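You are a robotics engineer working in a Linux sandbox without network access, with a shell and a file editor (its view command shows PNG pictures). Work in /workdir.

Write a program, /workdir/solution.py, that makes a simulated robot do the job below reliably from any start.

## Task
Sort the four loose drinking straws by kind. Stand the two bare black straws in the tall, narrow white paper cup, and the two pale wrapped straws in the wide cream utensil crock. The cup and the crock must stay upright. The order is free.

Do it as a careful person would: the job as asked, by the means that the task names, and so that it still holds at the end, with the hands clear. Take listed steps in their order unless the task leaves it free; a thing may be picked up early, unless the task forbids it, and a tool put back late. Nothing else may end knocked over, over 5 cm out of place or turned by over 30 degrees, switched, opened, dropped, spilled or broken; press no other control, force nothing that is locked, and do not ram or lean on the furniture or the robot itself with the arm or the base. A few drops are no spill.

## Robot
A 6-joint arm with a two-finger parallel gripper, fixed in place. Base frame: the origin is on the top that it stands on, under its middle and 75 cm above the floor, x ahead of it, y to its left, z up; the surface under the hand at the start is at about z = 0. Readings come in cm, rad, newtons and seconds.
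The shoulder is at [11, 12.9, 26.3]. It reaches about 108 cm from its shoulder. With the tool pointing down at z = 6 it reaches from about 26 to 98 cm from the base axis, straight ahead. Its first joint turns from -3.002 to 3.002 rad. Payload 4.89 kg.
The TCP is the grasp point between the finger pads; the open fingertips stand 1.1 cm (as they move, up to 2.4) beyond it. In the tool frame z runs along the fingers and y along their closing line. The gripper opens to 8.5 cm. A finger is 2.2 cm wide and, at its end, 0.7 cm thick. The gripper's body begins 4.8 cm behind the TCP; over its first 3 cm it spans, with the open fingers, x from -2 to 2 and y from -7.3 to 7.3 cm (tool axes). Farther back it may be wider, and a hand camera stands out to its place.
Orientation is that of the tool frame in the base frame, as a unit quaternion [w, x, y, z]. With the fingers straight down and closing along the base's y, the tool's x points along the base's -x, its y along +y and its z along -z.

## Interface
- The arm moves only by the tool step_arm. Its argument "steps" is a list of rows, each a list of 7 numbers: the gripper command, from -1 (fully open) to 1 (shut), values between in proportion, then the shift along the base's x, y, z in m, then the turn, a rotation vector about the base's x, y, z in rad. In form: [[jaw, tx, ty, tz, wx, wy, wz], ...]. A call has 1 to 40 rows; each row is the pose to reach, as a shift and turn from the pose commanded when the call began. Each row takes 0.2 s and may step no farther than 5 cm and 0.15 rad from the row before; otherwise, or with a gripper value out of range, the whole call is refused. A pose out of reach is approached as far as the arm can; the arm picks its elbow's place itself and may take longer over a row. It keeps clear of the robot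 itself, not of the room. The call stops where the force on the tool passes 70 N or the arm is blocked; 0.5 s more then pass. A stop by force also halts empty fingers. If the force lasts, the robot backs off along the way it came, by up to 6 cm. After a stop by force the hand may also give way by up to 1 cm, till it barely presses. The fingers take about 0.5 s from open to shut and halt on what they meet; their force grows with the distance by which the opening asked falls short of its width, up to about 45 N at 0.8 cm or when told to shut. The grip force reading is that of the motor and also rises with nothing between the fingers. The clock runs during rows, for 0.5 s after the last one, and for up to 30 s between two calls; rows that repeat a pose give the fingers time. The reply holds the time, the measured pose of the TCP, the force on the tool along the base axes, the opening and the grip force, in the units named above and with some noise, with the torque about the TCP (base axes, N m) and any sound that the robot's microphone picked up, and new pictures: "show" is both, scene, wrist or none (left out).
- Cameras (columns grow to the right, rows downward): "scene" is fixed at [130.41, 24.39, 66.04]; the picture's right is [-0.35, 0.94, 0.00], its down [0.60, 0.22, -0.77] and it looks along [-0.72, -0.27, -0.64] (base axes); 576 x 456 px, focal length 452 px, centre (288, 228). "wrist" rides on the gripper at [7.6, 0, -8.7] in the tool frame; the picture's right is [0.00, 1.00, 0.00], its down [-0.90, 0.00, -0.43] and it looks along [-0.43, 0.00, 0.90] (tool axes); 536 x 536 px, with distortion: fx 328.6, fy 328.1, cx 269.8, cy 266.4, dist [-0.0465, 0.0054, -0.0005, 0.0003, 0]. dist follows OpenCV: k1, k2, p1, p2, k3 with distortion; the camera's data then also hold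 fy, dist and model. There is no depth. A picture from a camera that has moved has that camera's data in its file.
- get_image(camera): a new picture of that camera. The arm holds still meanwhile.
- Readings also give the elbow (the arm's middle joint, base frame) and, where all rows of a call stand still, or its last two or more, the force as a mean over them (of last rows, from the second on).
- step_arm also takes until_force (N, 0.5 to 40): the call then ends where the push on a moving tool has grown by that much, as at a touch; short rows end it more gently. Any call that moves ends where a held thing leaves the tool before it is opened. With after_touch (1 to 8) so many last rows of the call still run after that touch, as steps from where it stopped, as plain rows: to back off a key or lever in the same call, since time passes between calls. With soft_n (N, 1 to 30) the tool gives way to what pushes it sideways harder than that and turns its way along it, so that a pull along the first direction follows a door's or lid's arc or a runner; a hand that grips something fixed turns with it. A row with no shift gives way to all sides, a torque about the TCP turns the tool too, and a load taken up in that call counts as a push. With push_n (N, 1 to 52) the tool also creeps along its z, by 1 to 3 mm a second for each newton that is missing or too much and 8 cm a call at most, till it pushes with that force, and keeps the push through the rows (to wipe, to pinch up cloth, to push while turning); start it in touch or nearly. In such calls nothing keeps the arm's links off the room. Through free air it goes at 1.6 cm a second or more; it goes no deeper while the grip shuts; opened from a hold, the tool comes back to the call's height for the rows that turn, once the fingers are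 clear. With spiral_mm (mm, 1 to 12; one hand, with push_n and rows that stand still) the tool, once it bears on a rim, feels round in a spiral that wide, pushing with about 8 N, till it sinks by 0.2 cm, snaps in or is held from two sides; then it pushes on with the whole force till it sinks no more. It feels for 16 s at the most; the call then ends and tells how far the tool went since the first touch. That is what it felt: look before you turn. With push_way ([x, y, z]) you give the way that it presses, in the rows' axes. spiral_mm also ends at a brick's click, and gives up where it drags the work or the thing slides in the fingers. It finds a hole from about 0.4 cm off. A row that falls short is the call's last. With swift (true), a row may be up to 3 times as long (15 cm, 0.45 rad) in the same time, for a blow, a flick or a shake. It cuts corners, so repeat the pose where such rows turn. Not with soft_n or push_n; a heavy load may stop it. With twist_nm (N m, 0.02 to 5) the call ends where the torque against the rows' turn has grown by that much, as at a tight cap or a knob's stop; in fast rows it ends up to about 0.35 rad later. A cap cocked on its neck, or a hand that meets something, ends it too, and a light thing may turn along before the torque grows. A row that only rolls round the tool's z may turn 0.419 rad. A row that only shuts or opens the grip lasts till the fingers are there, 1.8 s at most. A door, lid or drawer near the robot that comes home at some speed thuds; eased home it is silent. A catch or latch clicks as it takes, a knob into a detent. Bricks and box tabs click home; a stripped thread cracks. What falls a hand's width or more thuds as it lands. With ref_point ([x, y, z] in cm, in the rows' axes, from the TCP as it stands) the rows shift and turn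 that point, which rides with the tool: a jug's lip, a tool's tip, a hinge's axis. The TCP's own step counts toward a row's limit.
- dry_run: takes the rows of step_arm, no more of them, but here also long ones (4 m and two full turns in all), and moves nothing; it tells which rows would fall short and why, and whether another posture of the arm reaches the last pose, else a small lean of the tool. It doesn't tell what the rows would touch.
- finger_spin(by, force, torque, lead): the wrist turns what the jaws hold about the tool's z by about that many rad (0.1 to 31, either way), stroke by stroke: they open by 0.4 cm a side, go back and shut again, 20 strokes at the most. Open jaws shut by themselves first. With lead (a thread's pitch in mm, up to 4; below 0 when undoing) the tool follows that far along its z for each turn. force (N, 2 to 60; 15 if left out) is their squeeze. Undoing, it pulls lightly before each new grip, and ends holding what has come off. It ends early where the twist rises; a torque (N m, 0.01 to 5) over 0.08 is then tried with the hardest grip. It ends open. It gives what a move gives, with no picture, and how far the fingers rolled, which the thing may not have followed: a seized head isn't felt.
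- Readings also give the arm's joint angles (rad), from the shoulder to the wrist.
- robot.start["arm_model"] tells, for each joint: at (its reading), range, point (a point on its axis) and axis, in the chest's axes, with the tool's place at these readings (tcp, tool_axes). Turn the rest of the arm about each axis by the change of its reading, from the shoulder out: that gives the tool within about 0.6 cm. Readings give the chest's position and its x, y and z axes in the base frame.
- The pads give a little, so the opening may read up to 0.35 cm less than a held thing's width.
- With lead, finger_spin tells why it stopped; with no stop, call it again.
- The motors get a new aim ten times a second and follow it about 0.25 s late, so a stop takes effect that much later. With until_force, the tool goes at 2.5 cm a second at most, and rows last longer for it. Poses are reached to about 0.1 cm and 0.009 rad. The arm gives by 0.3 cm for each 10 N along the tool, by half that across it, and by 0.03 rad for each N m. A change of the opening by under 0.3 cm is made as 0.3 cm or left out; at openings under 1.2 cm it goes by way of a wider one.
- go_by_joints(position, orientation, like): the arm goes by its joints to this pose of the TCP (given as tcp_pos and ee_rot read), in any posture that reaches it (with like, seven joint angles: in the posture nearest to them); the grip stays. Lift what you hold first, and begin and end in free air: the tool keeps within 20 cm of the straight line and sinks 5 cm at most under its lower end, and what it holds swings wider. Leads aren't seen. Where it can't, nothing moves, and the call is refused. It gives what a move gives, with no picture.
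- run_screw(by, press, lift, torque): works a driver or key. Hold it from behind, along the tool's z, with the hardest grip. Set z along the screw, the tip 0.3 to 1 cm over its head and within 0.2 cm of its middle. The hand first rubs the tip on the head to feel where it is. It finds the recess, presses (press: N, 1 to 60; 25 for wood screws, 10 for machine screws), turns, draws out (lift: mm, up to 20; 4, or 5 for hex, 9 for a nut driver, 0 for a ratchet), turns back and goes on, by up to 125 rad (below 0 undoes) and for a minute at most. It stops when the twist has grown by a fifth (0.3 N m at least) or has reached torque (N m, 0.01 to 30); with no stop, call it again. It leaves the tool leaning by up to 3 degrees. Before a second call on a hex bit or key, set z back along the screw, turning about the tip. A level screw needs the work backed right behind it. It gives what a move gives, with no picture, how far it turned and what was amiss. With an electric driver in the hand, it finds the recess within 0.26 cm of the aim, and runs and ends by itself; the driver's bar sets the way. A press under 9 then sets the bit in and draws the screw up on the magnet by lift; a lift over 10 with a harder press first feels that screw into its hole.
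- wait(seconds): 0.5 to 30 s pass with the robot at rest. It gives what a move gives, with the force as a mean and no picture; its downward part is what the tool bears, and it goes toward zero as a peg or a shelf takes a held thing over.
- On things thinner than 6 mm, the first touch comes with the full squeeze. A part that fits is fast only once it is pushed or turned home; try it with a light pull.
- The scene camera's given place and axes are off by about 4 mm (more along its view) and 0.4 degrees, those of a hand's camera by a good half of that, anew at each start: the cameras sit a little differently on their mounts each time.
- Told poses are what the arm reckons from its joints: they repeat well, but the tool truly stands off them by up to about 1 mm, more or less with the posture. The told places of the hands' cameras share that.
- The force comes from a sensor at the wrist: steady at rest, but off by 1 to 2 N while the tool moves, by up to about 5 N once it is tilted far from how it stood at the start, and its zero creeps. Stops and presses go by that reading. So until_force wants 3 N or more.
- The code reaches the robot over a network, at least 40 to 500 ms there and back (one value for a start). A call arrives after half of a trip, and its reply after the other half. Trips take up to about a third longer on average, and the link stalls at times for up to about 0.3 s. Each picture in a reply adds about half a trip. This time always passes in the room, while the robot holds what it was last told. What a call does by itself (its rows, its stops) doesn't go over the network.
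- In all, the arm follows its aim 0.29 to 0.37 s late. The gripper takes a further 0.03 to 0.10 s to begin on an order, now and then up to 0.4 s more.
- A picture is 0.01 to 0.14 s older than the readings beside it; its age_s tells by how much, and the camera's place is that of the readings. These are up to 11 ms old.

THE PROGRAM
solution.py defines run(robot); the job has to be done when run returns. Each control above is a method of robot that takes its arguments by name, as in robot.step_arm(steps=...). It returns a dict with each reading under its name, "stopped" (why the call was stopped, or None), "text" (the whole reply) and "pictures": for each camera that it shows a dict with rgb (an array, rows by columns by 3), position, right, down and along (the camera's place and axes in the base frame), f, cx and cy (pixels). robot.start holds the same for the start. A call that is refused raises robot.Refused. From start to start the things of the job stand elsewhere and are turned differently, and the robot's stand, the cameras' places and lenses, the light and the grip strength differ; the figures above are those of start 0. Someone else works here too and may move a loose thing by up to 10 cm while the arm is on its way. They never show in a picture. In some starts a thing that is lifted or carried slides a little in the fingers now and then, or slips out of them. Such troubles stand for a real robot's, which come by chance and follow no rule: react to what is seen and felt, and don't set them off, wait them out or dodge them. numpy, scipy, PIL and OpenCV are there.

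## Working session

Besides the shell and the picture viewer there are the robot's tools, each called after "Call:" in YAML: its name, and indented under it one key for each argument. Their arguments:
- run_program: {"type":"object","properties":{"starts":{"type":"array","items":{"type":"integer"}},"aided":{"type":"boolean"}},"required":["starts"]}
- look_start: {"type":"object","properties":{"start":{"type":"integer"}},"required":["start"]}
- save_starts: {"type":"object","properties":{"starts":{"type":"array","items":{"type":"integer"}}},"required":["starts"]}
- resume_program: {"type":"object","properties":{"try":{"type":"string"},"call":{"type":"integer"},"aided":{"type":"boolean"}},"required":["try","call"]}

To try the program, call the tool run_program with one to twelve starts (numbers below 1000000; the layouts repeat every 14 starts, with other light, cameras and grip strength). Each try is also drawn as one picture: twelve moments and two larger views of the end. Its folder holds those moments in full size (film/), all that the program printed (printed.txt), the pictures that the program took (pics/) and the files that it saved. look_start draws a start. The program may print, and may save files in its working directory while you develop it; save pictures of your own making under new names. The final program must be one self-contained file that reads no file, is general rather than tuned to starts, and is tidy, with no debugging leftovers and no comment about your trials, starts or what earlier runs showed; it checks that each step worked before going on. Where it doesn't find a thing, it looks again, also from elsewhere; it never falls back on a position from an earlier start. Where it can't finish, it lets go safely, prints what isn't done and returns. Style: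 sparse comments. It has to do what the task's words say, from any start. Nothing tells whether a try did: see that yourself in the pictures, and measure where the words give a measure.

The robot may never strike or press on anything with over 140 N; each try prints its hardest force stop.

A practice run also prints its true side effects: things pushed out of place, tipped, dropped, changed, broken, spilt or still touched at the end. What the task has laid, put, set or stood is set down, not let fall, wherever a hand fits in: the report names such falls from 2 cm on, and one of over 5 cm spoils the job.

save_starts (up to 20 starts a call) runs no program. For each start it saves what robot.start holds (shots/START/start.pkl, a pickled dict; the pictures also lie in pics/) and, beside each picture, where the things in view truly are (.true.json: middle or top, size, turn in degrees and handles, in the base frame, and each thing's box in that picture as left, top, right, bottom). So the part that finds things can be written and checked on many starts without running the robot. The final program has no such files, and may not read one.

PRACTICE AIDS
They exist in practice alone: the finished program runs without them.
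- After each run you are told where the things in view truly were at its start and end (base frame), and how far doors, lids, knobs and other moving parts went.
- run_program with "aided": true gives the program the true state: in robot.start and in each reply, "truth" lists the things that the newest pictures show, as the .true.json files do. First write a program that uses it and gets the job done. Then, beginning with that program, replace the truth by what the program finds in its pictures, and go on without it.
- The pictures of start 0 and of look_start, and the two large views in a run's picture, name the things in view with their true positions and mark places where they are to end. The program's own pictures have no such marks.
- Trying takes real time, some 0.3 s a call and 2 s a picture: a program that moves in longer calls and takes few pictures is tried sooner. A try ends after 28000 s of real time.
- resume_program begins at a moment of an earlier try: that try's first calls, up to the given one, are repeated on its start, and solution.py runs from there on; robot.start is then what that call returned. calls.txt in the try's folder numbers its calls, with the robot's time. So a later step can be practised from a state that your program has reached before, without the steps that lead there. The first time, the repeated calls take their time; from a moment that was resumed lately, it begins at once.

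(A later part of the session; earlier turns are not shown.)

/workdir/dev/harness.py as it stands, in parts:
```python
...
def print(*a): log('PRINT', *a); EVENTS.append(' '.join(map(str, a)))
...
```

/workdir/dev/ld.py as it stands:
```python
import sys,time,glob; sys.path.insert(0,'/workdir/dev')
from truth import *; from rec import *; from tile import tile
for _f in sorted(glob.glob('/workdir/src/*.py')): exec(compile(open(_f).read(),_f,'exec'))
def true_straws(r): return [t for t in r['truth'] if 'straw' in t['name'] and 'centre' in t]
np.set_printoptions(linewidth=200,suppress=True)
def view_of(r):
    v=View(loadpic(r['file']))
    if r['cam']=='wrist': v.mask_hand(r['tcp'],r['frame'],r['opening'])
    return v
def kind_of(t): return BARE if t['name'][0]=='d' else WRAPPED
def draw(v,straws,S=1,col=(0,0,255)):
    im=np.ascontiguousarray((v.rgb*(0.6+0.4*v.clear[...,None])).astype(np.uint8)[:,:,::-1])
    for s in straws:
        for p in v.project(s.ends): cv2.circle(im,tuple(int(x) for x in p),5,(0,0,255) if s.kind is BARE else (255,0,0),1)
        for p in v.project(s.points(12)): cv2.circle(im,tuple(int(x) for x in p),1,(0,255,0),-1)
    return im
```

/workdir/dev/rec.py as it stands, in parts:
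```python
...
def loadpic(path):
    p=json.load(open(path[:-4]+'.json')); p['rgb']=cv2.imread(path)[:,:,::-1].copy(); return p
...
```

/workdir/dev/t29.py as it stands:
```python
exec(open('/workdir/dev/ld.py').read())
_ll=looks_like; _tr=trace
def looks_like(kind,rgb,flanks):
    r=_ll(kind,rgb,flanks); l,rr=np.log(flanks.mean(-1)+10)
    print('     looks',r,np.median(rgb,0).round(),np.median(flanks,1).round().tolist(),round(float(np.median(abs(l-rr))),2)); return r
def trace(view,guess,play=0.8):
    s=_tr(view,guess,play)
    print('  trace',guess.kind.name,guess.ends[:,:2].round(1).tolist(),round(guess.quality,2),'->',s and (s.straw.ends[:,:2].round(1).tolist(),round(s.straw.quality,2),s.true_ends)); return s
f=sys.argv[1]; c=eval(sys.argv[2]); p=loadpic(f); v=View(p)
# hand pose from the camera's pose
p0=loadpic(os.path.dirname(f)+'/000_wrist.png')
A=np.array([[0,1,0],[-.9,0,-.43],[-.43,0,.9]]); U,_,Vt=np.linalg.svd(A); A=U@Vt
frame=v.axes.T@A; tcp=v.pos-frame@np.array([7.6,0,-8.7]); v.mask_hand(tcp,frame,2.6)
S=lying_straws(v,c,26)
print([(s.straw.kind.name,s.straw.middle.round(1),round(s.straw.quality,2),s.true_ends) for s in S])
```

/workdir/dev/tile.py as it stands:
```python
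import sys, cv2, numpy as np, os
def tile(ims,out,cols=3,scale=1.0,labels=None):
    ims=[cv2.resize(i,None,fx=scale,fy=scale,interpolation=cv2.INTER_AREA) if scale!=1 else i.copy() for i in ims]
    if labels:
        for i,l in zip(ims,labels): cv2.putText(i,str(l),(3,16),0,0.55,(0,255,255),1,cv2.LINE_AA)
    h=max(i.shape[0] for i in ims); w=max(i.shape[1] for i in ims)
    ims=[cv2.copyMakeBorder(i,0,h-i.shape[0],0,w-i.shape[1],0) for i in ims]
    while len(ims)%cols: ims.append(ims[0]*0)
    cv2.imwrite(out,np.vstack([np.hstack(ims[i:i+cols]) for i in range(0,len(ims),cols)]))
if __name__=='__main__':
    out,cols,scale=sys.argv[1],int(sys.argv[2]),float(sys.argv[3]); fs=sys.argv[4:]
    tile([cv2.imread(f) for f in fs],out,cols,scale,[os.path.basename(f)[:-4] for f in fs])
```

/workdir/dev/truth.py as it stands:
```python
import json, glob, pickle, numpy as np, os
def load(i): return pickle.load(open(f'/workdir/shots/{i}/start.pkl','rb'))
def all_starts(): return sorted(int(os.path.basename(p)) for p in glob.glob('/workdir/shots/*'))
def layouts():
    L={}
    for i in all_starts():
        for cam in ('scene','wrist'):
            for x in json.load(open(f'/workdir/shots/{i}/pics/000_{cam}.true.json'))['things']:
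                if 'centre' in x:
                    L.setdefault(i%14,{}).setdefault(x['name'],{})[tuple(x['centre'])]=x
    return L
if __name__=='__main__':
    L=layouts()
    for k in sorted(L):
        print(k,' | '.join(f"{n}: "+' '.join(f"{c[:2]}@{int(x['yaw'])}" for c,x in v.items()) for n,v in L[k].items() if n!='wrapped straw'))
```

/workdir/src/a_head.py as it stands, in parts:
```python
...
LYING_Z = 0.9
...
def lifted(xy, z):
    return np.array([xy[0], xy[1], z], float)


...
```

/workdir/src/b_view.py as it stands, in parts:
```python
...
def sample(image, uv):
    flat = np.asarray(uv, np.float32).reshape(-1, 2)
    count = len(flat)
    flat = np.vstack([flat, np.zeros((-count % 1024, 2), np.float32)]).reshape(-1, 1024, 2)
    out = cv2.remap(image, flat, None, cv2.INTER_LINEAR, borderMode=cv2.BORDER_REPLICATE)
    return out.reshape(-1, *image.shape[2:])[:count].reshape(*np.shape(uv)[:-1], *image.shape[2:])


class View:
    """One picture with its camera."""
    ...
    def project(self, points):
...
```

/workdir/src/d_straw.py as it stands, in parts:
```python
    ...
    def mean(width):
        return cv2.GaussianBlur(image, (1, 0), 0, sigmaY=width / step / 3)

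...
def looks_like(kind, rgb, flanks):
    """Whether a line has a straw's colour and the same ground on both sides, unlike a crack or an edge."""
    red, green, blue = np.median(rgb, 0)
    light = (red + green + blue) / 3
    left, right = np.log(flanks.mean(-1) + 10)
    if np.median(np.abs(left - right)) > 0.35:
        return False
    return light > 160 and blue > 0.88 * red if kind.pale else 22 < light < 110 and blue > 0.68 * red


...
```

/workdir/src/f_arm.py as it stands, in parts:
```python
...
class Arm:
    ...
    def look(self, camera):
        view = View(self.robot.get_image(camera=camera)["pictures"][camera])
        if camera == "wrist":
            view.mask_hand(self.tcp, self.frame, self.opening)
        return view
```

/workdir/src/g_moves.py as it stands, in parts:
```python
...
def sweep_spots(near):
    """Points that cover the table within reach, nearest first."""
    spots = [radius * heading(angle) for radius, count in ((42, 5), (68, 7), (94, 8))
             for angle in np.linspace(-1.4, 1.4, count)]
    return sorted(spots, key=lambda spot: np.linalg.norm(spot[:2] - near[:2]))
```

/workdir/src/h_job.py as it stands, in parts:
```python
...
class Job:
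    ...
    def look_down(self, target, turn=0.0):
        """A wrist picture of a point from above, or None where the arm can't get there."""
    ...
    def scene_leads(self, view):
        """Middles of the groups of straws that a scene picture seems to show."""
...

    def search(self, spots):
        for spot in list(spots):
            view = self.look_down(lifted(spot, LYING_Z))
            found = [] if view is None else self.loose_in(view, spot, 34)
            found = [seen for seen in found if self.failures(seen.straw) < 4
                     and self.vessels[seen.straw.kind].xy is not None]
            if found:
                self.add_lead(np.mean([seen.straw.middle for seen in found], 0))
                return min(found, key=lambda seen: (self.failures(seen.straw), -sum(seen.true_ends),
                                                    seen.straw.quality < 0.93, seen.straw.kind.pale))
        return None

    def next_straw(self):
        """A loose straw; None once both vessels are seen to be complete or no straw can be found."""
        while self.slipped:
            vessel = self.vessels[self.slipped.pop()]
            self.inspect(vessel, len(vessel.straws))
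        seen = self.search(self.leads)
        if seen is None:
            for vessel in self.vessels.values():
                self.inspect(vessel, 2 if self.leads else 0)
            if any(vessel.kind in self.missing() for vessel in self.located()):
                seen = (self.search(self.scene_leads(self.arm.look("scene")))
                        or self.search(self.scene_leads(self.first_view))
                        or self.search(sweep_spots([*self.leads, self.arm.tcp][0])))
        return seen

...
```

```bash
cd /workdir && python3 - <<'E'
import pickle,numpy as np
np.set_printoptions(precision=2,suppress=True,linewidth=200)
O=pickle.load(open('dev/t26.pkl','rb'))
Q=[0,1,5,50,95,99,100]
for pale in (False,True):
    S=[o for o in O if o['pale']==pale and o['ok']]
    print('pale',pale,len(S), len({o['name'].split('/')[0].split('start')[1] for o in S}),'starts')
    print('  light',np.percentile([o['core'].mean() for o in S],Q))
    print('  b/r',np.percentile([o['core'][2]/o['core'][0] for o in S],Q))
    print('  flank light',np.percentile([o['fl'].mean() for o in S],Q))
    print('  light/flank',np.percentile([o['core'].mean()/o['fl'].mean(1).min() for o in S],Q))
    print('  flank blue',np.percentile([o['fl'][:,2].max() for o in S],Q))
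    print('  q',np.percentile([o['q'] for o in S],Q))
E
cat > dev/t30.py <<'E'
exec(open('/workdir/dev/ld.py').read())
# brightest tray colour among the wrist pictures of each start
out={}
for d in sorted(glob.glob('/workdir/runs/*')):
    n=int(d.split('start')[-1])
    if n in out: continue
    vals=[]
    for f in sorted(glob.glob(d+'/pics/*wrist.png'))[1:14]:
        im=cv2.imread(f)[:,:,::-1].astype(float).reshape(-1,3)
        m=(im[:,1]>0.9*im[:,0])&(im[:,2]<0.95*im[:,0])&(im[:,2]>0.6*im[:,0])&(im[:,0]>120)
        if m.mean()>0.08: vals.append(np.percentile(im[m],[50,95],axis=0).ravel())
    if vals: out[n]=np.array(vals)
hi=sorted(((v[:,5].max(),n,v[np.argmax(v[:,5])]) for n,v in out.items()),key=lambda t:-t[0])
print(len(out)); [print(n,v) for _,n,v in hi[:10]]
lo=sorted(((v[:,0].min(),n,v[np.argmin(v[:,0])]) for n,v in out.items()),key=lambda t:t[0])
print(); [print(n,v) for _,n,v in lo[:6]]
E
python3 dev/t30.py
```

```text
pale False 415 41 starts
  light [ 24.93  31.83  39.63  74.9   96.58 105.21 108.53]
  b/r [0.83 0.88 0.92 1.04 1.19 1.22 1.24]
  flank light [ 41.25  48.43 117.08 186.74 228.78 235.16 244.53]
  light/flank [0.17 0.18 0.21 0.41 0.83 1.56 1.75]
  flank blue [ 46.62  54.03 105.06 162.15 199.97 213.34 229.3 ]
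  q [0.86 0.89 0.99 1.   1.   1.   1.  ]
pale True 626 41 starts
  light [197.5  205.44 214.62 249.48 254.81 254.86 254.92]
  b/r [0.94 0.95 0.96 1.   1.1  1.14 1.16]
  flank light [ 56.38 139.83 151.11 185.49 229.6  237.36 242.25]
  light/flank [1.06 1.08 1.12 1.34 1.58 2.01 4.46]
  flank blue [ 62.29 119.92 131.19 163.12 205.14 220.25 224.44]
  q [0.87 0.93 0.99 1.   1.   1.   1.  ]
101
10 [148. 147. 136. 255. 249. 240.]
45678 [254. 254. 220. 255. 255. 240.]
3009 [255. 251. 218. 255. 255. 240.]
3010 [246. 244. 203. 255. 255. 239.]
36 [254. 245. 221. 255. 254. 235.]
3005 [247. 243. 205. 255. 255. 235.]
38 [253. 244. 206. 255. 255. 234.]
1 [253. 252. 215. 255. 255. 233.]
3004 [234. 234. 200. 255. 255. 232.]
3002 [254. 250. 198. 255. 255. 230.]

10 [148. 147. 136. 255. 249. 240.]
7 [150. 151. 139. 169. 166. 153.]
27 [156. 155. 145. 176. 176. 165.]
3006 [158. 157. 129. 172. 171. 142.]
16 [159. 152. 119. 171. 165. 131.]
113 [162. 161. 130. 176. 175. 145.]
```

```bash
cd /workdir && cat > dev/t31.py <<'E'
exec(open('/workdir/dev/ld.py').read())
rows=[]
for d in sorted(glob.glob('/workdir/runs/02[345]_*')):
    for f in sorted(glob.glob(d+'/pics/*wrist.png'))[1:]:
        im=cv2.imread(f)[:,:,::-1].astype(float).reshape(-1,3)
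        m=(im[:,1]>0.9*im[:,0])&(im[:,2]<0.97*im[:,0])&(im[:,2]>0.6*im[:,0])&(im[:,0]>120)
        if m.mean()>0.08: rows.append((np.percentile(im[m,2],80),f))
rows.sort(reverse=True)
seen={}; top=[]
for b,f in rows:
    k=f.split('/')[3]
    if seen.get(k,0)<2: seen[k]=seen.get(k,0)+1; top.append((b,f))
top=top[:8]
print(top)
tile([cv2.imread(f) for _,f in top],'/workdir/dev/u.png',4,0.7,[f.split('/')[3][9:]+'/'+os.path.basename(f)[:3] for _,f in top])
E
python3 dev/t31.py; ls runs/025_start3009/pics/*.png | xargs -n1 basename | sed 's/.png//; s/_wrist/w/; s/_scene/s/' | tr '\n' ' '
```

```text
[(np.float64(240.0), '/workdir/runs/024_start2008/pics/130_wrist.png'), (np.float64(238.0), '/workdir/runs/023_start45678/pics/042_wrist.png'), (np.float64(237.0), '/workdir/runs/025_start3009/pics/122_wrist.png'), (np.float64(237.0), '/workdir/runs/025_start3009/pics/094_wrist.png'), (np.float64(236.0), '/workdir/runs/023_start45678/pics/012_wrist.png'), (np.float64(233.0), '/workdir/runs/025_start3010/pics/007_wrist.png'), (np.float64(231.0), '/workdir/runs/025_start3010/pics/039_wrist.png'), (np.float64(226.0), '/workdir/runs/025_start3005/pics/068_wrist.png')]
000s 000w 001s 005w 006s 010w 011s 014w 015s 017s 018w 025w 031w 035w 041w 044w 047w 049w 052w 056w 058w 061w 062s 065w 066s 068s 069w 076w 081w 085w 091w 094w 095s 097s 098w 105w 110w 113w 119w 122w 124w 126w 129w 132w 133s 135w 136s 138s 139w 145w 150w 153w 159w 161w 164w 167w 
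```

View /workdir/dev/u.png

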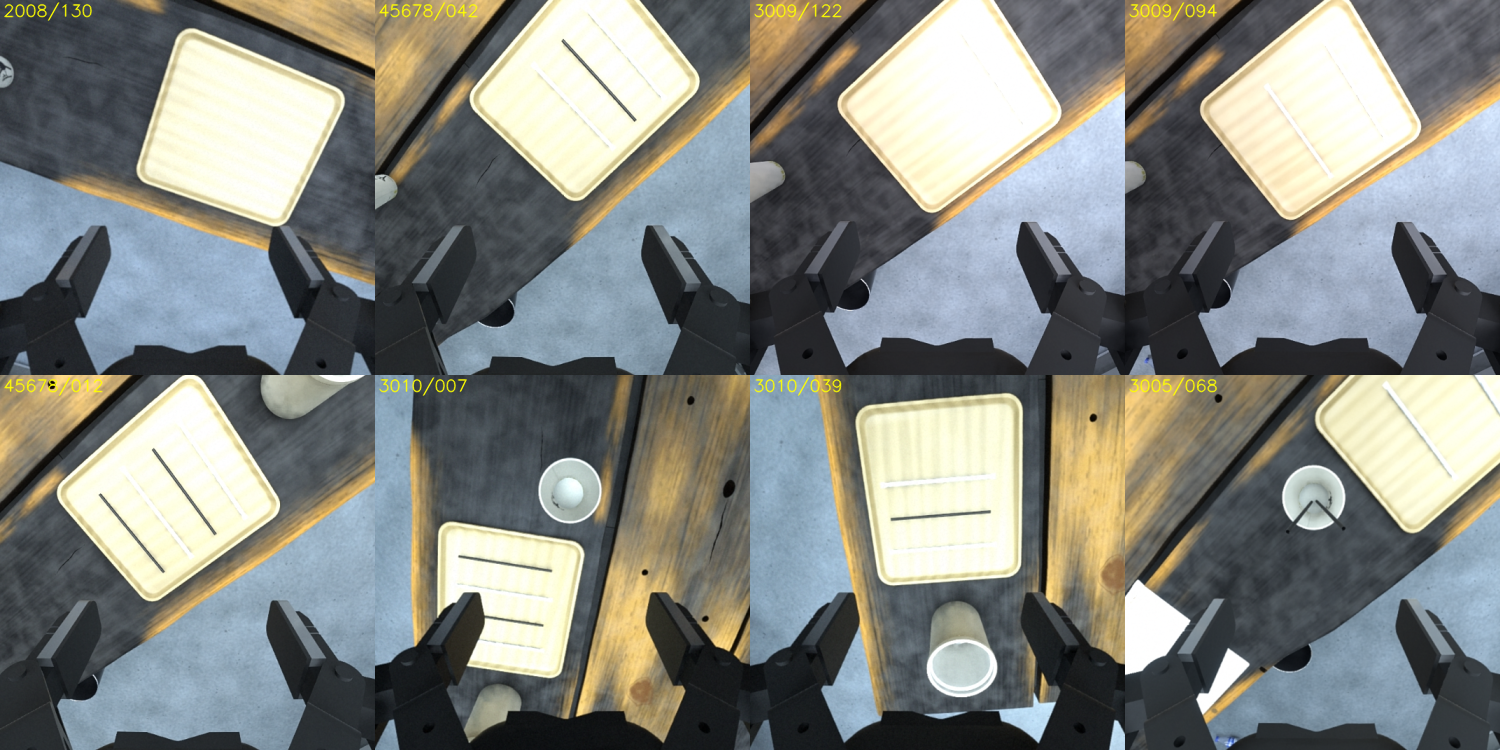

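```bash
cd /workdir && P=runs/025_start3009/pics && python3 dev/tile.py dev/u.png 3 0.8 $P/122_wrist.png $P/135_wrist.png $P/139_wrist.png $P/133_scene.png $P/124_wrist.png $P/145_wrist.png && python3 - <<'E'
exec(open('/workdir/dev/ld.py').read())
for k in ('014w','065w','094w','122w','135w','139w','145w','133s','098w','069w'):
    f=f'/workdir/runs/025_start3009/pics/{k[:3]}_'+('wrist' if k[3]=='w' else 'scene')+'.png'
    v=View(loadpic(f))
    P=np.array([[53.5,-26,.6],[53.5,-23.5,1.2],[53.5,-21,.6],[53.5,-34,.6],[53.5,-41,.6]])
    print(k,v.pos.round(),'mean',v.rgb.mean().round(),[sample(v.rgb,v.project(p+np.outer(np.linspace(-4,4,20),[1,0,0]))).mean(0).round().astype(int).tolist() for p in P])
E
```

```text
014w [ 54. -33.  50.] mean 132.0 [[255, 255, 245], [255, 255, 254], [255, 255, 252], [255, 252, 225], [254, 242, 209]]
065w [ 54. -30.  50.] mean 132.0 [[255, 253, 231], [255, 255, 255], [255, 255, 246], [255, 244, 212], [252, 238, 202]]
094w [ 53. -34.  50.] mean 135.0 [[255, 255, 251], [255, 255, 255], [255, 255, 254], [255, 255, 232], [255, 249, 215]]
122w [ 53. -37.  50.] mean 139.0 [[255, 255, 255], [255, 255, 255], [255, 255, 255], [255, 255, 252], [255, 255, 233]]
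135w [ 54. -23.  50.] mean 130.0 [[254, 242, 207], [255, 255, 255], [255, 248, 218], [252, 237, 201], [249, 232, 195]]
139w [ 63. -23.  22.] mean 127.0 [[225, 210, 177], [255, 254, 255], [236, 225, 198], [233, 214, 174], [233, 215, 173]]
145w [ 63. -24.  15.] mean 155.0 [[247, 227, 186], [255, 255, 255], [254, 245, 211], [237, 217, 173], [239, 219, 174]]
133s [119. -28. 124.] mean 96.0 [[248, 240, 199], [240, 232, 198], [249, 243, 204], [245, 235, 189], [240, 228, 180]]
098w [ 63. -37.  22.] mean 147.0 [[255, 254, 236], [255, 255, 255], [255, 255, 247], [247, 239, 206], [235, 219, 186]]
069w [ 63. -30.  22.] mean 150.0 [[255, 254, 231], [255, 255, 255], [255, 255, 250], [244, 233, 199], [250, 231, 188]]
```

View /workdir/dev/u.png

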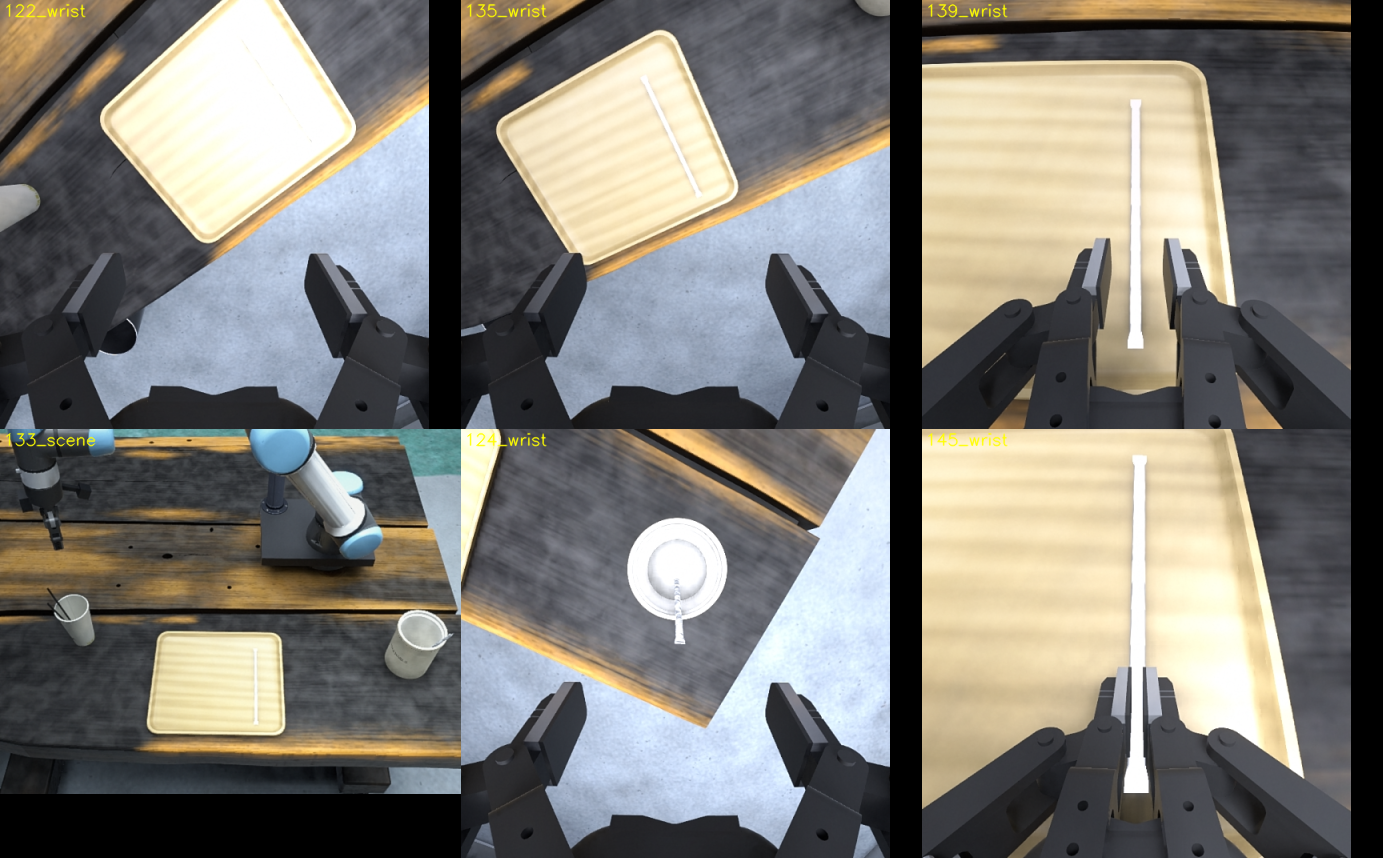

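```bash
cd /workdir && python3 - <<'E'
def edit(p,pairs):
    s=open(p).read()
    for a,b in pairs:
        assert s.count(a)==1,a
        s=s.replace(a,b)
    open(p,'w').write(s)
edit('src/d_straw.py',[('''    left, right = np.log(flanks.mean(-1) + 10)
    if np.median(np.abs(left - right)) > 0.35:
        return False
    return light > 160 and blue > 0.88 * red if kind.pale else 22 < light < 110 and blue > 0.68 * red
''','''    ground = flanks.mean(-1)
    left, right = np.log(ground + 10)
    if np.median(np.abs(left - right)) > 0.35:
        return False
    if kind.pale:
        return light > 160 and blue > 0.88 * red
    return 22 < light < max(110, 0.7 * np.median(ground.min(0))) and blue > 0.68 * red
''')])
edit('src/h_job.py',[('''    def search(self, spots):
        for spot in list(spots):
            view = self.look_down(lifted(spot, LYING_Z))
''','''    def search(self, spots, turn=0.0):
        for spot in list(spots):
            view = self.look_down(lifted(spot, LYING_Z), turn)
'''),('''    def next_straw(self):
''','''    def search_widely(self):
        """Follow the scene camera, then look from other sides, as glare can hide a straw, then sweep the table."""
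        seen = self.search(self.scene_leads(self.arm.look("scene")))
        if seen is None:
            spots = self.leads or self.scene_leads(self.first_view)
            seen = self.search(spots, 1.0) or self.search(spots, -1.0)
        return seen or self.search(sweep_spots([*self.leads, self.arm.tcp][0]))

    def next_straw(self):
'''),('''                seen = (self.search(self.scene_leads(self.arm.look("scene")))
                        or self.search(self.scene_leads(self.first_view))
                        or self.search(sweep_spots([*self.leads, self.arm.tcp][0])))
''','''                seen = self.search_widely()
''')])
E
python3 dev/t29.py runs/025_start3002/pics/049_wrist.png "(60,-10.8)" | tail -1
cp dev/t26.pkl dev/t26_old.pkl; timeout 560 python3 dev/t26.py && python3 - <<'E'
import pickle,numpy as np
np.set_printoptions(precision=2,suppress=True,linewidth=200)
A,B=(pickle.load(open(f'/workdir/dev/{f}.pkl','rb')) for f in ('t26_old','t26'))
for O in (A,B): print({(p,k):sum(o['pale']==p and o['ok']==k for o in O) for p in (False,True) for k in (True,False)})
key=lambda o:(o['name'],o['pale'],tuple(o['mid'][:2].round()))
a,b={key(o):o for o in A},{key(o):o for o in B}
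for k in b.keys()-a.keys(): o=b[k]; print('new',k,o['ok'],o['core'].round(),o['fl'].round().tolist())
for k in a.keys()-b.keys(): o=a[k]; print('gone',k,o['ok'],o['core'].round(),o['fl'].round().tolist())
E
```

```text
[('wrapped straw', array([ 52.9, -13.5,   0.9]), 1.0, [False, True]), ('wrapped straw', array([62.4, -3.8,  0.9]), 0.99, [False, True]), ('black straw', array([ 60. , -11. ,   0.9]), 1.0, [True, True])]
mismatch /workdir/runs/022_start4 21 20
695
695 1082 226.79514122009277
{(False, True): 415, (False, False): 20, (True, True): 626, (True, False): 18}
{(False, True): 418, (False, False): 20, (True, True): 626, (True, False): 18}
new ('020_start36/071', False, (np.float64(64.0), np.float64(9.0))) True [110. 113. 121.] [[207.0, 194.0, 172.0], [218.0, 201.0, 168.0]]
new ('020_start36/038', False, (np.float64(64.0), np.float64(10.0))) True [112. 114. 120.] [[222.0, 209.0, 185.0], [235.0, 220.0, 191.0]]
new ('011_start36/036', False, (np.float64(65.0), np.float64(13.0))) True [117. 119. 127.] [[218.0, 204.0, 180.0], [231.0, 217.0, 193.0]]
```

```bash
cd /workdir && cat > dev/sab4.py <<'E'
def SABOTAGE(job):
    f = job.scene_leads
    job.scene_leads = lambda view: f(view) if view is job.first_view else []
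    g = job.search
    def search(spots, turn=0.0):
        spots = list(spots); r = g(spots, turn)
        if turn or len(spots) > 5: print('search', len(spots), turn, r is not None)
        return r
    job.search = search
E
cat src/*.py dev/harness.py dev/sab4.py > solution.py && python3 -m py_compile solution.py
```

```text
(no output)
```

Call:
run_program:
  starts: [3009,45678,3010,3003]
  aided: true

```text
start 3009: the program ran to its end; ended at 248 s after 128 calls; force stops 0; side effects: none; picture: runs/026_start3009/film.png
truly, at the start (base frame, cm): drinking straw middle [53.5, -44.5, 0.9], turned -180.0 degrees; drinking straw middle [53.5, -30.5, 0.9], turned -180.0 degrees; wrapped straw middle [53.5, -37.5, 0.9], turned -180.0 degrees; wrapped straw middle [53.5, -23.5, 0.9], turned -180.0 degrees; paper cup middle [38.3, -74.1, 7.3], turned 120.0 degrees
truly, at the end (base frame, cm): drinking straw middle [37.6, -76.9, 10.9], turned 74.0 degrees; paper cup top [38.3, -74.1, 0.6], turned 120.0 degrees; drinking straw middle [41.1, -75.3, 10.9], turned 156.0 degrees; wrapped straw middle [48.6, 21.5, 12.3], turned -152.0 degrees; wrapped straw middle [46.7, 23.2, 12.4], turned -119.0 degrees; paper cup middle [38.3, -74.1, 7.3], turned 120.0 degrees
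search 1 1.0 True | search 1 1.0 False | search 1 -1.0 True | DONE

start 45678: the program ran to its end; ended at 228 s after 111 calls; force stops 0; side effects: none; picture: runs/026_start45678/film.png
truly, at the start (base frame, cm): drinking straw middle [50.0, -47.5, 0.9], turned -180.0 degrees; drinking straw middle [50.0, -33.5, 0.9], turned -180.0 degrees; wrapped straw middle [50.0, -40.5, 0.9], turned -180.0 degrees; crock top [46.1, -5.4, 1.0], turned 139.0 degrees; wrapped straw middle [50.0, -26.5, 0.9], turned -180.0 degrees; utensil crock middle [46.1, -5.4, 8.0], turned 139.0 degrees; bamboo tray middle [49.0, -37.0, 0.8], turned 90.0 degrees
truly, at the end (base frame, cm): drinking straw middle [33.7, -84.3, 10.8], turned 153.0 degrees; paper cup top [31.1, -82.8, 0.6], turned -53.0 degrees; drinking straw middle [29.8, -85.4, 10.8], turned 61.0 degrees; wrapped straw middle [50.3, -4.3, 12.4], turned -154.0 degrees; wrapped straw middle [48.8, -8.7, 12.4], turned 128.0 degrees; paper cup middle [31.1, -82.8, 7.3], turned -53.0 degrees
search 1 1.0 True | DONE

start 3010: the program ran to its end; ended at 213 s after 113 calls; force stops 0; side effects: none; picture: runs/026_start3010/film.png
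truly, at the start (base frame, cm): drinking straw middle [56.3, -5.0, 0.9], turned 90.0 degrees; paper cup top [39.2, 6.3, 0.6], turned 135.0 degrees; drinking straw middle [70.3, -5.0, 0.9], turned 90.0 degrees; wrapped straw middle [63.3, -5.0, 0.9], turned 90.0 degrees; wrapped straw middle [77.3, -5.0, 0.9], turned 90.0 degrees
truly, at the end (base frame, cm): drinking straw middle [40.2, 9.1, 10.9], turned -110.0 degrees; paper cup top [39.2, 6.3, 0.6], turned 135.0 degrees; drinking straw middle [39.3, 3.2, 10.9], turned -91.0 degrees; wrapped straw middle [99.7, -5.9, 12.4], turned 143.0 degrees; wrapped straw middle [99.4, -0.3, 12.3], turned -141.0 degrees; paper cup middle [39.2, 6.3, 7.3], turned 135.0 degrees
search 2 1.0 True | DONE

start 3003: the program ran to its end; ended at 295 s after 117 calls; force stops 0; side effects: none; picture: runs/026_start3003/film.png
truly, at the start (base frame, cm): drinking straw middle [75.0, -3.2, 0.9], turned -180.0 degrees; paper cup top [82.5, -20.5, 0.6], turned -28.0 degrees; drinking straw middle [75.0, 10.8, 0.9], turned -180.0 degrees; wrapped straw middle [75.0, 3.8, 0.9], turned -180.0 degrees; wrapped straw middle [75.0, 17.8, 0.9], turned -180.0 degrees; paper cup middle [82.5, -20.5, 7.3], turned -28.0 degrees
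truly, at the end (base frame, cm): drinking straw middle [85.1, -19.0, 10.9], turned 26.0 degrees; paper cup top [82.5, -20.5, 0.6], turned -28.0 degrees; drinking straw middle [84.2, -22.9, 10.8], turned -41.0 degrees; wrapped straw middle [66.4, 46.8, 12.4], turned 73.0 degrees; wrapped straw middle [69.5, 42.4, 12.3], turned -10.0 degrees; paper cup middle [82.5, -20.5, 7.3], turned -28.0 degrees
search 1 1.0 True | DONE
```

```bash
cd /workdir && cat src/*.py > solution.py && python3 -m py_compile solution.py && awk 'length>120' solution.py | wc -l && grep -nE "open\(|pickle|truth|SABOTAGE|imwrite" solution.py; md5sum solution.py
```

```text
0
1f1e5842f84422c1bb970fb6a7dc1e0c  solution.py
```

Call:
run_program:
  starts: [4000,4001,4002,4003,4004,4005,4006,4007,4008,4009,4010,4011]

```text
start 4000: the program ran to its end; ended at 221 s after 110 calls; force stops 0; side effects: none; picture: runs/027_start4000/film.png
truly, at the start (base frame, cm): drinking straw middle [50.0, -47.5, 0.9], turned -180.0 degrees; paper cup top [31.1, -82.8, 0.6], turned -53.0 degrees; drinking straw middle [50.0, -33.5, 0.9], turned -180.0 degrees; wrapped straw middle [50.0, -40.5, 0.9], turned -180.0 degrees; wrapped straw middle [50.0, -26.5, 0.9], turned -180.0 degrees; bamboo tray middle [49.0, -37.0, 0.8], turned 90.0 degrees; paper cup middle [31.1, -82.8, 7.3], turned -53.0 degrees
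truly, at the end (base frame, cm): drinking straw middle [33.7, -84.2, 10.8], turned 151.0 degrees; paper cup top [31.1, -82.8, 0.6], turned -53.0 degrees; drinking straw middle [29.8, -85.3, 10.8], turned 63.0 degrees; wrapped straw middle [50.4, -4.6, 12.4], turned -169.0 degrees; wrapped straw middle [49.4, -8.4, 12.5], turned 148.0 degrees; paper cup middle [31.1, -82.8, 7.3], turned -53.0 degrees
Done: two black straws stand in the cup and two wrapped straws in the crock.

start 4001: the program ran to its end; ended at 204 s after 110 calls; force stops 0; side effects: none; picture: runs/027_start4001/film.png
truly, at the start (base frame, cm): drinking straw middle [56.0, -5.0, 0.9], turned 90.0 degrees; drinking straw middle [70.0, -5.0, 0.9], turned 90.0 degrees; wrapped straw middle [63.0, -5.0, 0.9], turned 90.0 degrees; wrapped straw middle [77.0, -5.0, 0.9], turned 90.0 degrees; bamboo tray middle [66.5, -4.0, 0.8], turned 0.0 degrees; paper cup middle [37.0, -11.1, 7.3], turned -67.0 degrees
truly, at the end (base frame, cm): drinking straw middle [38.5, -8.6, 10.8], turned -124.0 degrees; paper cup top [37.0, -11.1, 0.6], turned -67.0 degrees; drinking straw middle [36.4, -13.8, 10.8], turned 81.0 degrees; wrapped straw middle [107.4, 3.6, 12.4], turned 104.0 degrees; wrapped straw middle [107.0, 11.9, 12.4], turned -95.0 degrees; paper cup middle [37.0, -11.1, 7.3], turned -67.0 degrees
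Done: two black straws stand in the cup and two wrapped straws in the crock.

start 4002: the program ran to its end; ended at 228 s after 110 calls; force stops 0; side effects: none; picture: runs/027_start4002/film.png
truly, at the start (base frame, cm): drinking straw middle [45.0, -45.6, 0.9], turned 180.0 degrees; paper cup top [39.5, -78.6, 0.6], turned -47.0 degrees; drinking straw middle [45.0, -31.6, 0.9], turned 180.0 degrees; wrapped straw middle [45.0, -38.6, 0.9], turned 180.0 degrees; wrapped straw middle [45.0, -24.6, 0.9], turned 180.0 degrees; paper cup middle [39.5, -78.6, 7.3], turned -47.0 degrees; bamboo tray middle [44.0, -35.1, 0.8], turned 90.0 degrees
truly, at the end (base frame, cm): drinking straw middle [42.2, -80.0, 10.9], turned 163.0 degrees; paper cup top [39.5, -78.6, 0.6], turned -47.0 degrees; drinking straw middle [38.5, -81.6, 11.0], turned 73.0 degrees; wrapped straw middle [58.8, 3.4, 12.5], turned 151.0 degrees; wrapped straw middle [57.7, 9.5, 12.4], turned -108.0 degrees; paper cup middle [39.5, -78.6, 7.3], turned -47.0 degrees
Done: two black straws stand in the cup and two wrapped straws in the crock.

start 4003: the program ran to its end; ended at 218 s after 111 calls; force stops 0; side effects: none; picture: runs/027_start4003/film.png
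truly, at the start (base frame, cm): drinking straw middle [53.5, -44.5, 0.9], turned 180.0 degrees; paper cup top [38.3, -74.1, 0.6], turned 120.0 degrees; drinking straw middle [53.5, -30.5, 0.9], turned 180.0 degrees; wrapped straw middle [53.5, -37.5, 0.9], turned 180.0 degrees; wrapped straw middle [53.5, -23.5, 0.9], turned 180.0 degrees; paper cup middle [38.3, -74.1, 7.3], turned 120.0 degrees; bamboo tray middle [52.5, -34.0, 0.8], turned 90.0 degrees
truly, at the end (base frame, cm): drinking straw middle [37.4, -77.0, 10.9], turned 71.0 degrees; paper cup top [38.3, -74.1, 0.6], turned 120.0 degrees; drinking straw middle [40.3, -76.5, 11.0], turned 135.0 degrees; wrapped straw middle [48.7, 21.6, 12.5], turned -142.0 degrees; wrapped straw middle [45.5, 23.8, 12.4], turned -95.0 degrees; paper cup middle [38.3, -74.1, 7.3], turned 120.0 degrees
Done: two black straws stand in the cup and two wrapped straws in the crock.

start 4004: the program ran to its end; ended at 224 s after 110 calls; force stops 0; side effects: none; picture: runs/027_start4004/film.png
truly, at the start (base frame, cm): drinking straw middle [56.3, -5.0, 0.9], turned 90.0 degrees; paper cup top [39.2, 6.3, 0.6], turned 135.0 degrees; drinking straw middle [70.3, -5.0, 0.9], turned 90.0 degrees; wrapped straw middle [63.3, -5.0, 0.9], turned 90.0 degrees; wrapped straw middle [77.3, -5.0, 0.9], turned 90.0 degrees; paper cup middle [39.2, 6.3, 7.3], turned 135.0 degrees; bamboo tray middle [66.8, -4.0, 0.8], turned 0.0 degrees
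truly, at the end (base frame, cm): drinking straw middle [40.2, 9.1, 10.9], turned -111.0 degrees; paper cup top [39.2, 6.3, 0.6], turned 135.0 degrees; drinking straw middle [39.3, 3.4, 10.9], turned 88.0 degrees; wrapped straw middle [99.7, -5.9, 12.4], turned 140.0 degrees; wrapped straw middle [99.7, -0.4, 12.4], turned -145.0 degrees; paper cup middle [39.2, 6.3, 7.3], turned 135.0 degrees
Done: two black straws stand in the cup and two wrapped straws in the crock.

start 4005: the program ran to its end; ended at 210 s after 101 calls; force stops 0; side effects: none; picture: runs/027_start4005/film.png
truly, at the start (base frame, cm): drinking straw middle [75.0, 1.1, 0.9], turned -180.0 degrees; drinking straw middle [75.0, 15.1, 0.9], turned -180.0 degrees; wrapped straw middle [75.0, 8.1, 0.9], turned -180.0 degrees; wrapped straw middle [75.0, 22.1, 0.9], turned -180.0 degrees; utensil crock middle [61.6, 53.3, 8.0], turned 169.0 degrees
truly, at the end (base frame, cm): drinking straw middle [73.9, -12.1, 11.0], turned 35.0 degrees; paper cup top [71.0, -13.5, 0.6], turned -80.0 degrees; drinking straw middle [74.2, -14.2, 11.0], turned -28.0 degrees; wrapped straw middle [64.9, 56.4, 12.5], turned 66.0 degrees; wrapped straw middle [75.0, 22.1, 0.9], turned -180.0 degrees; paper cup middle [71.0, -13.5, 7.3], turned -80.0 degrees
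the wrapped straw isn't seen standing in the utensil crock
the arm fell short of its aim
the arm fell short of its aim
the arm fell short of its aim
Done: two black straws stand in the cup and two wrapped straws in the crock.

start 4006: the program ran to its end; ended at 222 s after 111 calls; force stops 0; side effects: none; picture: runs/027_start4006/film.png
truly, at the start (base frame, cm): drinking straw middle [60.9, -14.5, 0.9], turned 180.0 degrees; drinking straw middle [60.9, -0.5, 0.9], turned 180.0 degrees; wrapped straw middle [60.9, -7.5, 0.9], turned 180.0 degrees; wrapped straw middle [60.9, 6.5, 0.9], turned 180.0 degrees; bamboo tray middle [59.9, -4.0, 0.8], turned 90.0 degrees; utensil crock middle [40.9, 45.9, 8.0], turned 83.0 degrees
truly, at the end (base frame, cm): drinking straw middle [46.3, -28.9, 10.9], turned -176.0 degrees; paper cup top [43.3, -29.1, 0.6], turned 70.0 degrees; drinking straw middle [43.9, -32.0, 10.9], turned 100.0 degrees; wrapped straw middle [45.2, 46.6, 12.4], turned -175.0 degrees; wrapped straw middle [37.9, 49.0, 12.4], turned -43.0 degrees; paper cup middle [43.3, -29.1, 7.3], turned 70.0 degrees
Done: two black straws stand in the cup and two wrapped straws in the crock.

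start 4007: the program ran to its end; ended at 233 s after 113 calls; force stops 0; side effects: none; picture: runs/027_start4007/film.png
truly, at the start (base frame, cm): drinking straw middle [45.2, -25.5, 0.9], turned 135.0 degrees; paper cup top [17.9, -55.8, 0.6], turned 75.0 degrees; drinking straw middle [55.1, -15.6, 0.9], turned 135.0 degrees; wrapped straw middle [50.1, -20.6, 0.9], turned 135.0 degrees; wrapped straw middle [60.0, -10.7, 0.9], turned 135.0 degrees; utensil crock middle [90.9, 4.9, 8.0], turned -43.0 degrees; bamboo tray middle [51.9, -17.4, 0.8], turned 45.0 degrees
truly, at the end (base frame, cm): drinking straw middle [16.5, -58.4, 10.9], turned 63.0 degrees; paper cup top [17.9, -55.8, 0.6], turned 75.0 degrees; drinking straw middle [19.6, -58.3, 10.9], turned 126.0 degrees; wrapped straw middle [94.3, 2.2, 12.4], turned 138.0 degrees; wrapped straw middle [93.8, 8.1, 12.5], turned -125.0 degrees; paper cup middle [17.9, -55.8, 7.3], turned 75.0 degrees
Done: two black straws stand in the cup and two wrapped straws in the crock.

start 4008: the program ran to its end; ended at 207 s after 109 calls; force stops 0; side effects: none; picture: runs/027_start4008/film.png
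truly, at the start (base frame, cm): drinking straw middle [50.0, -34.8, 0.9], turned -180.0 degrees; drinking straw middle [50.0, -20.8, 0.9], turned -180.0 degrees; wrapped straw middle [50.0, -27.8, 0.9], turned -180.0 degrees; wrapped straw middle [50.0, -13.8, 0.9], turned -180.0 degrees; bamboo tray middle [49.0, -24.3, 0.8], turned 90.0 degrees; utensil crock middle [51.1, 6.9, 8.0], turned 70.0 degrees
truly, at the end (base frame, cm): drinking straw middle [38.2, -76.3, 11.0], turned 74.0 degrees; paper cup top [39.1, -73.2, 0.6], turned -67.0 degrees; drinking straw middle [41.8, -74.6, 10.9], turned 157.0 degrees; wrapped straw middle [54.8, 4.5, 12.4], turned 146.0 degrees; wrapped straw middle [54.1, 10.2, 12.4], turned -122.0 degrees; paper cup middle [39.1, -73.2, 7.3], turned -67.0 degrees
Done: two black straws stand in the cup and two wrapped straws in the crock.

start 4009: the program ran to its end; ended at 246 s after 122 calls; force stops 0; side effects: none; picture: runs/027_start4009/film.png
truly, at the start (base frame, cm): drinking straw middle [75.0, -2.0, 0.9], turned 180.0 degrees; drinking straw middle [75.0, 12.0, 0.9], turned 180.0 degrees; wrapped straw middle [75.0, 5.0, 0.9], turned 180.0 degrees; wrapped straw middle [75.0, 19.0, 0.9], turned 180.0 degrees; utensil crock middle [71.6, 36.4, 8.0], turned -9.0 degrees; bamboo tray middle [74.0, 8.5, 0.8], turned 90.0 degrees
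truly, at the end (base frame, cm): drinking straw middle [73.6, -32.2, 10.2], turned 55.0 degrees; drinking straw middle [74.3, -35.1, 10.3], turned -63.0 degrees; wrapped straw middle [75.8, 35.8, 12.3], turned -7.0 degrees; wrapped straw middle [75.5, 37.6, 12.2], turned -7.0 degrees; paper cup middle [72.9, -33.9, 7.3], turned -15.0 degrees
Done: two black straws stand in the cup and two wrapped straws in the crock.

start 4010: the program ran to its end; ended at 247 s after 124 calls; force stops 0; side effects: none; picture: runs/027_start4010/film.png
truly, at the start (base frame, cm): drinking straw middle [50.1, -20.6, 0.9], turned 135.0 degrees; paper cup top [23.6, -51.2, 0.6], turned -116.0 degrees; drinking straw middle [60.0, -10.7, 0.9], turned 135.0 degrees; wrapped straw middle [55.0, -15.7, 0.9], turned 135.0 degrees; wrapped straw middle [64.9, -5.8, 0.9], turned 135.0 degrees; paper cup middle [23.6, -51.2, 7.3], turned -116.0 degrees; bamboo tray middle [56.8, -12.5, 0.8], turned 45.0 degrees
truly, at the end (base frame, cm): drinking straw middle [25.8, -53.3, 10.9], turned 138.0 degrees; paper cup top [23.6, -51.2, 0.6], turned -116.0 degrees; drinking straw middle [22.7, -54.2, 11.0], turned 71.0 degrees; wrapped straw middle [90.6, 16.0, 12.4], turned 161.0 degrees; wrapped straw middle [88.7, 21.6, 12.5], turned -105.0 degrees; paper cup middle [23.6, -51.2, 7.3], turned -116.0 degrees
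Done: two black straws stand in the cup and two wrapped straws in the crock.

start 4011: the program ran to its end; ended at 240 s after 121 calls; force stops 0; side effects: none; picture: runs/027_start4011/film.png
truly, at the start (base frame, cm): drinking straw middle [75.0, -3.2, 0.9], turned 180.0 degrees; drinking straw middle [75.0, 10.8, 0.9], turned 180.0 degrees; wrapped straw middle [75.0, 3.8, 0.9], turned 180.0 degrees; wrapped straw middle [75.0, 17.8, 0.9], turned 180.0 degrees; utensil crock middle [65.3, 42.6, 8.0], turned 77.0 degrees
truly, at the end (base frame, cm): drinking straw middle [83.2, -17.7, 10.8], turned 67.0 degrees; paper cup top [82.5, -20.5, 0.6], turned -28.0 degrees; drinking straw middle [84.2, -23.1, 10.9], turned -41.0 degrees; wrapped straw middle [69.6, 42.6, 12.3], turned -2.0 degrees; wrapped straw middle [66.2, 46.8, 12.3], turned 67.0 degrees; paper cup middle [82.5, -20.5, 7.3], turned -28.0 degrees
Done: two black straws stand in the cup and two wrapped straws in the crock.
```

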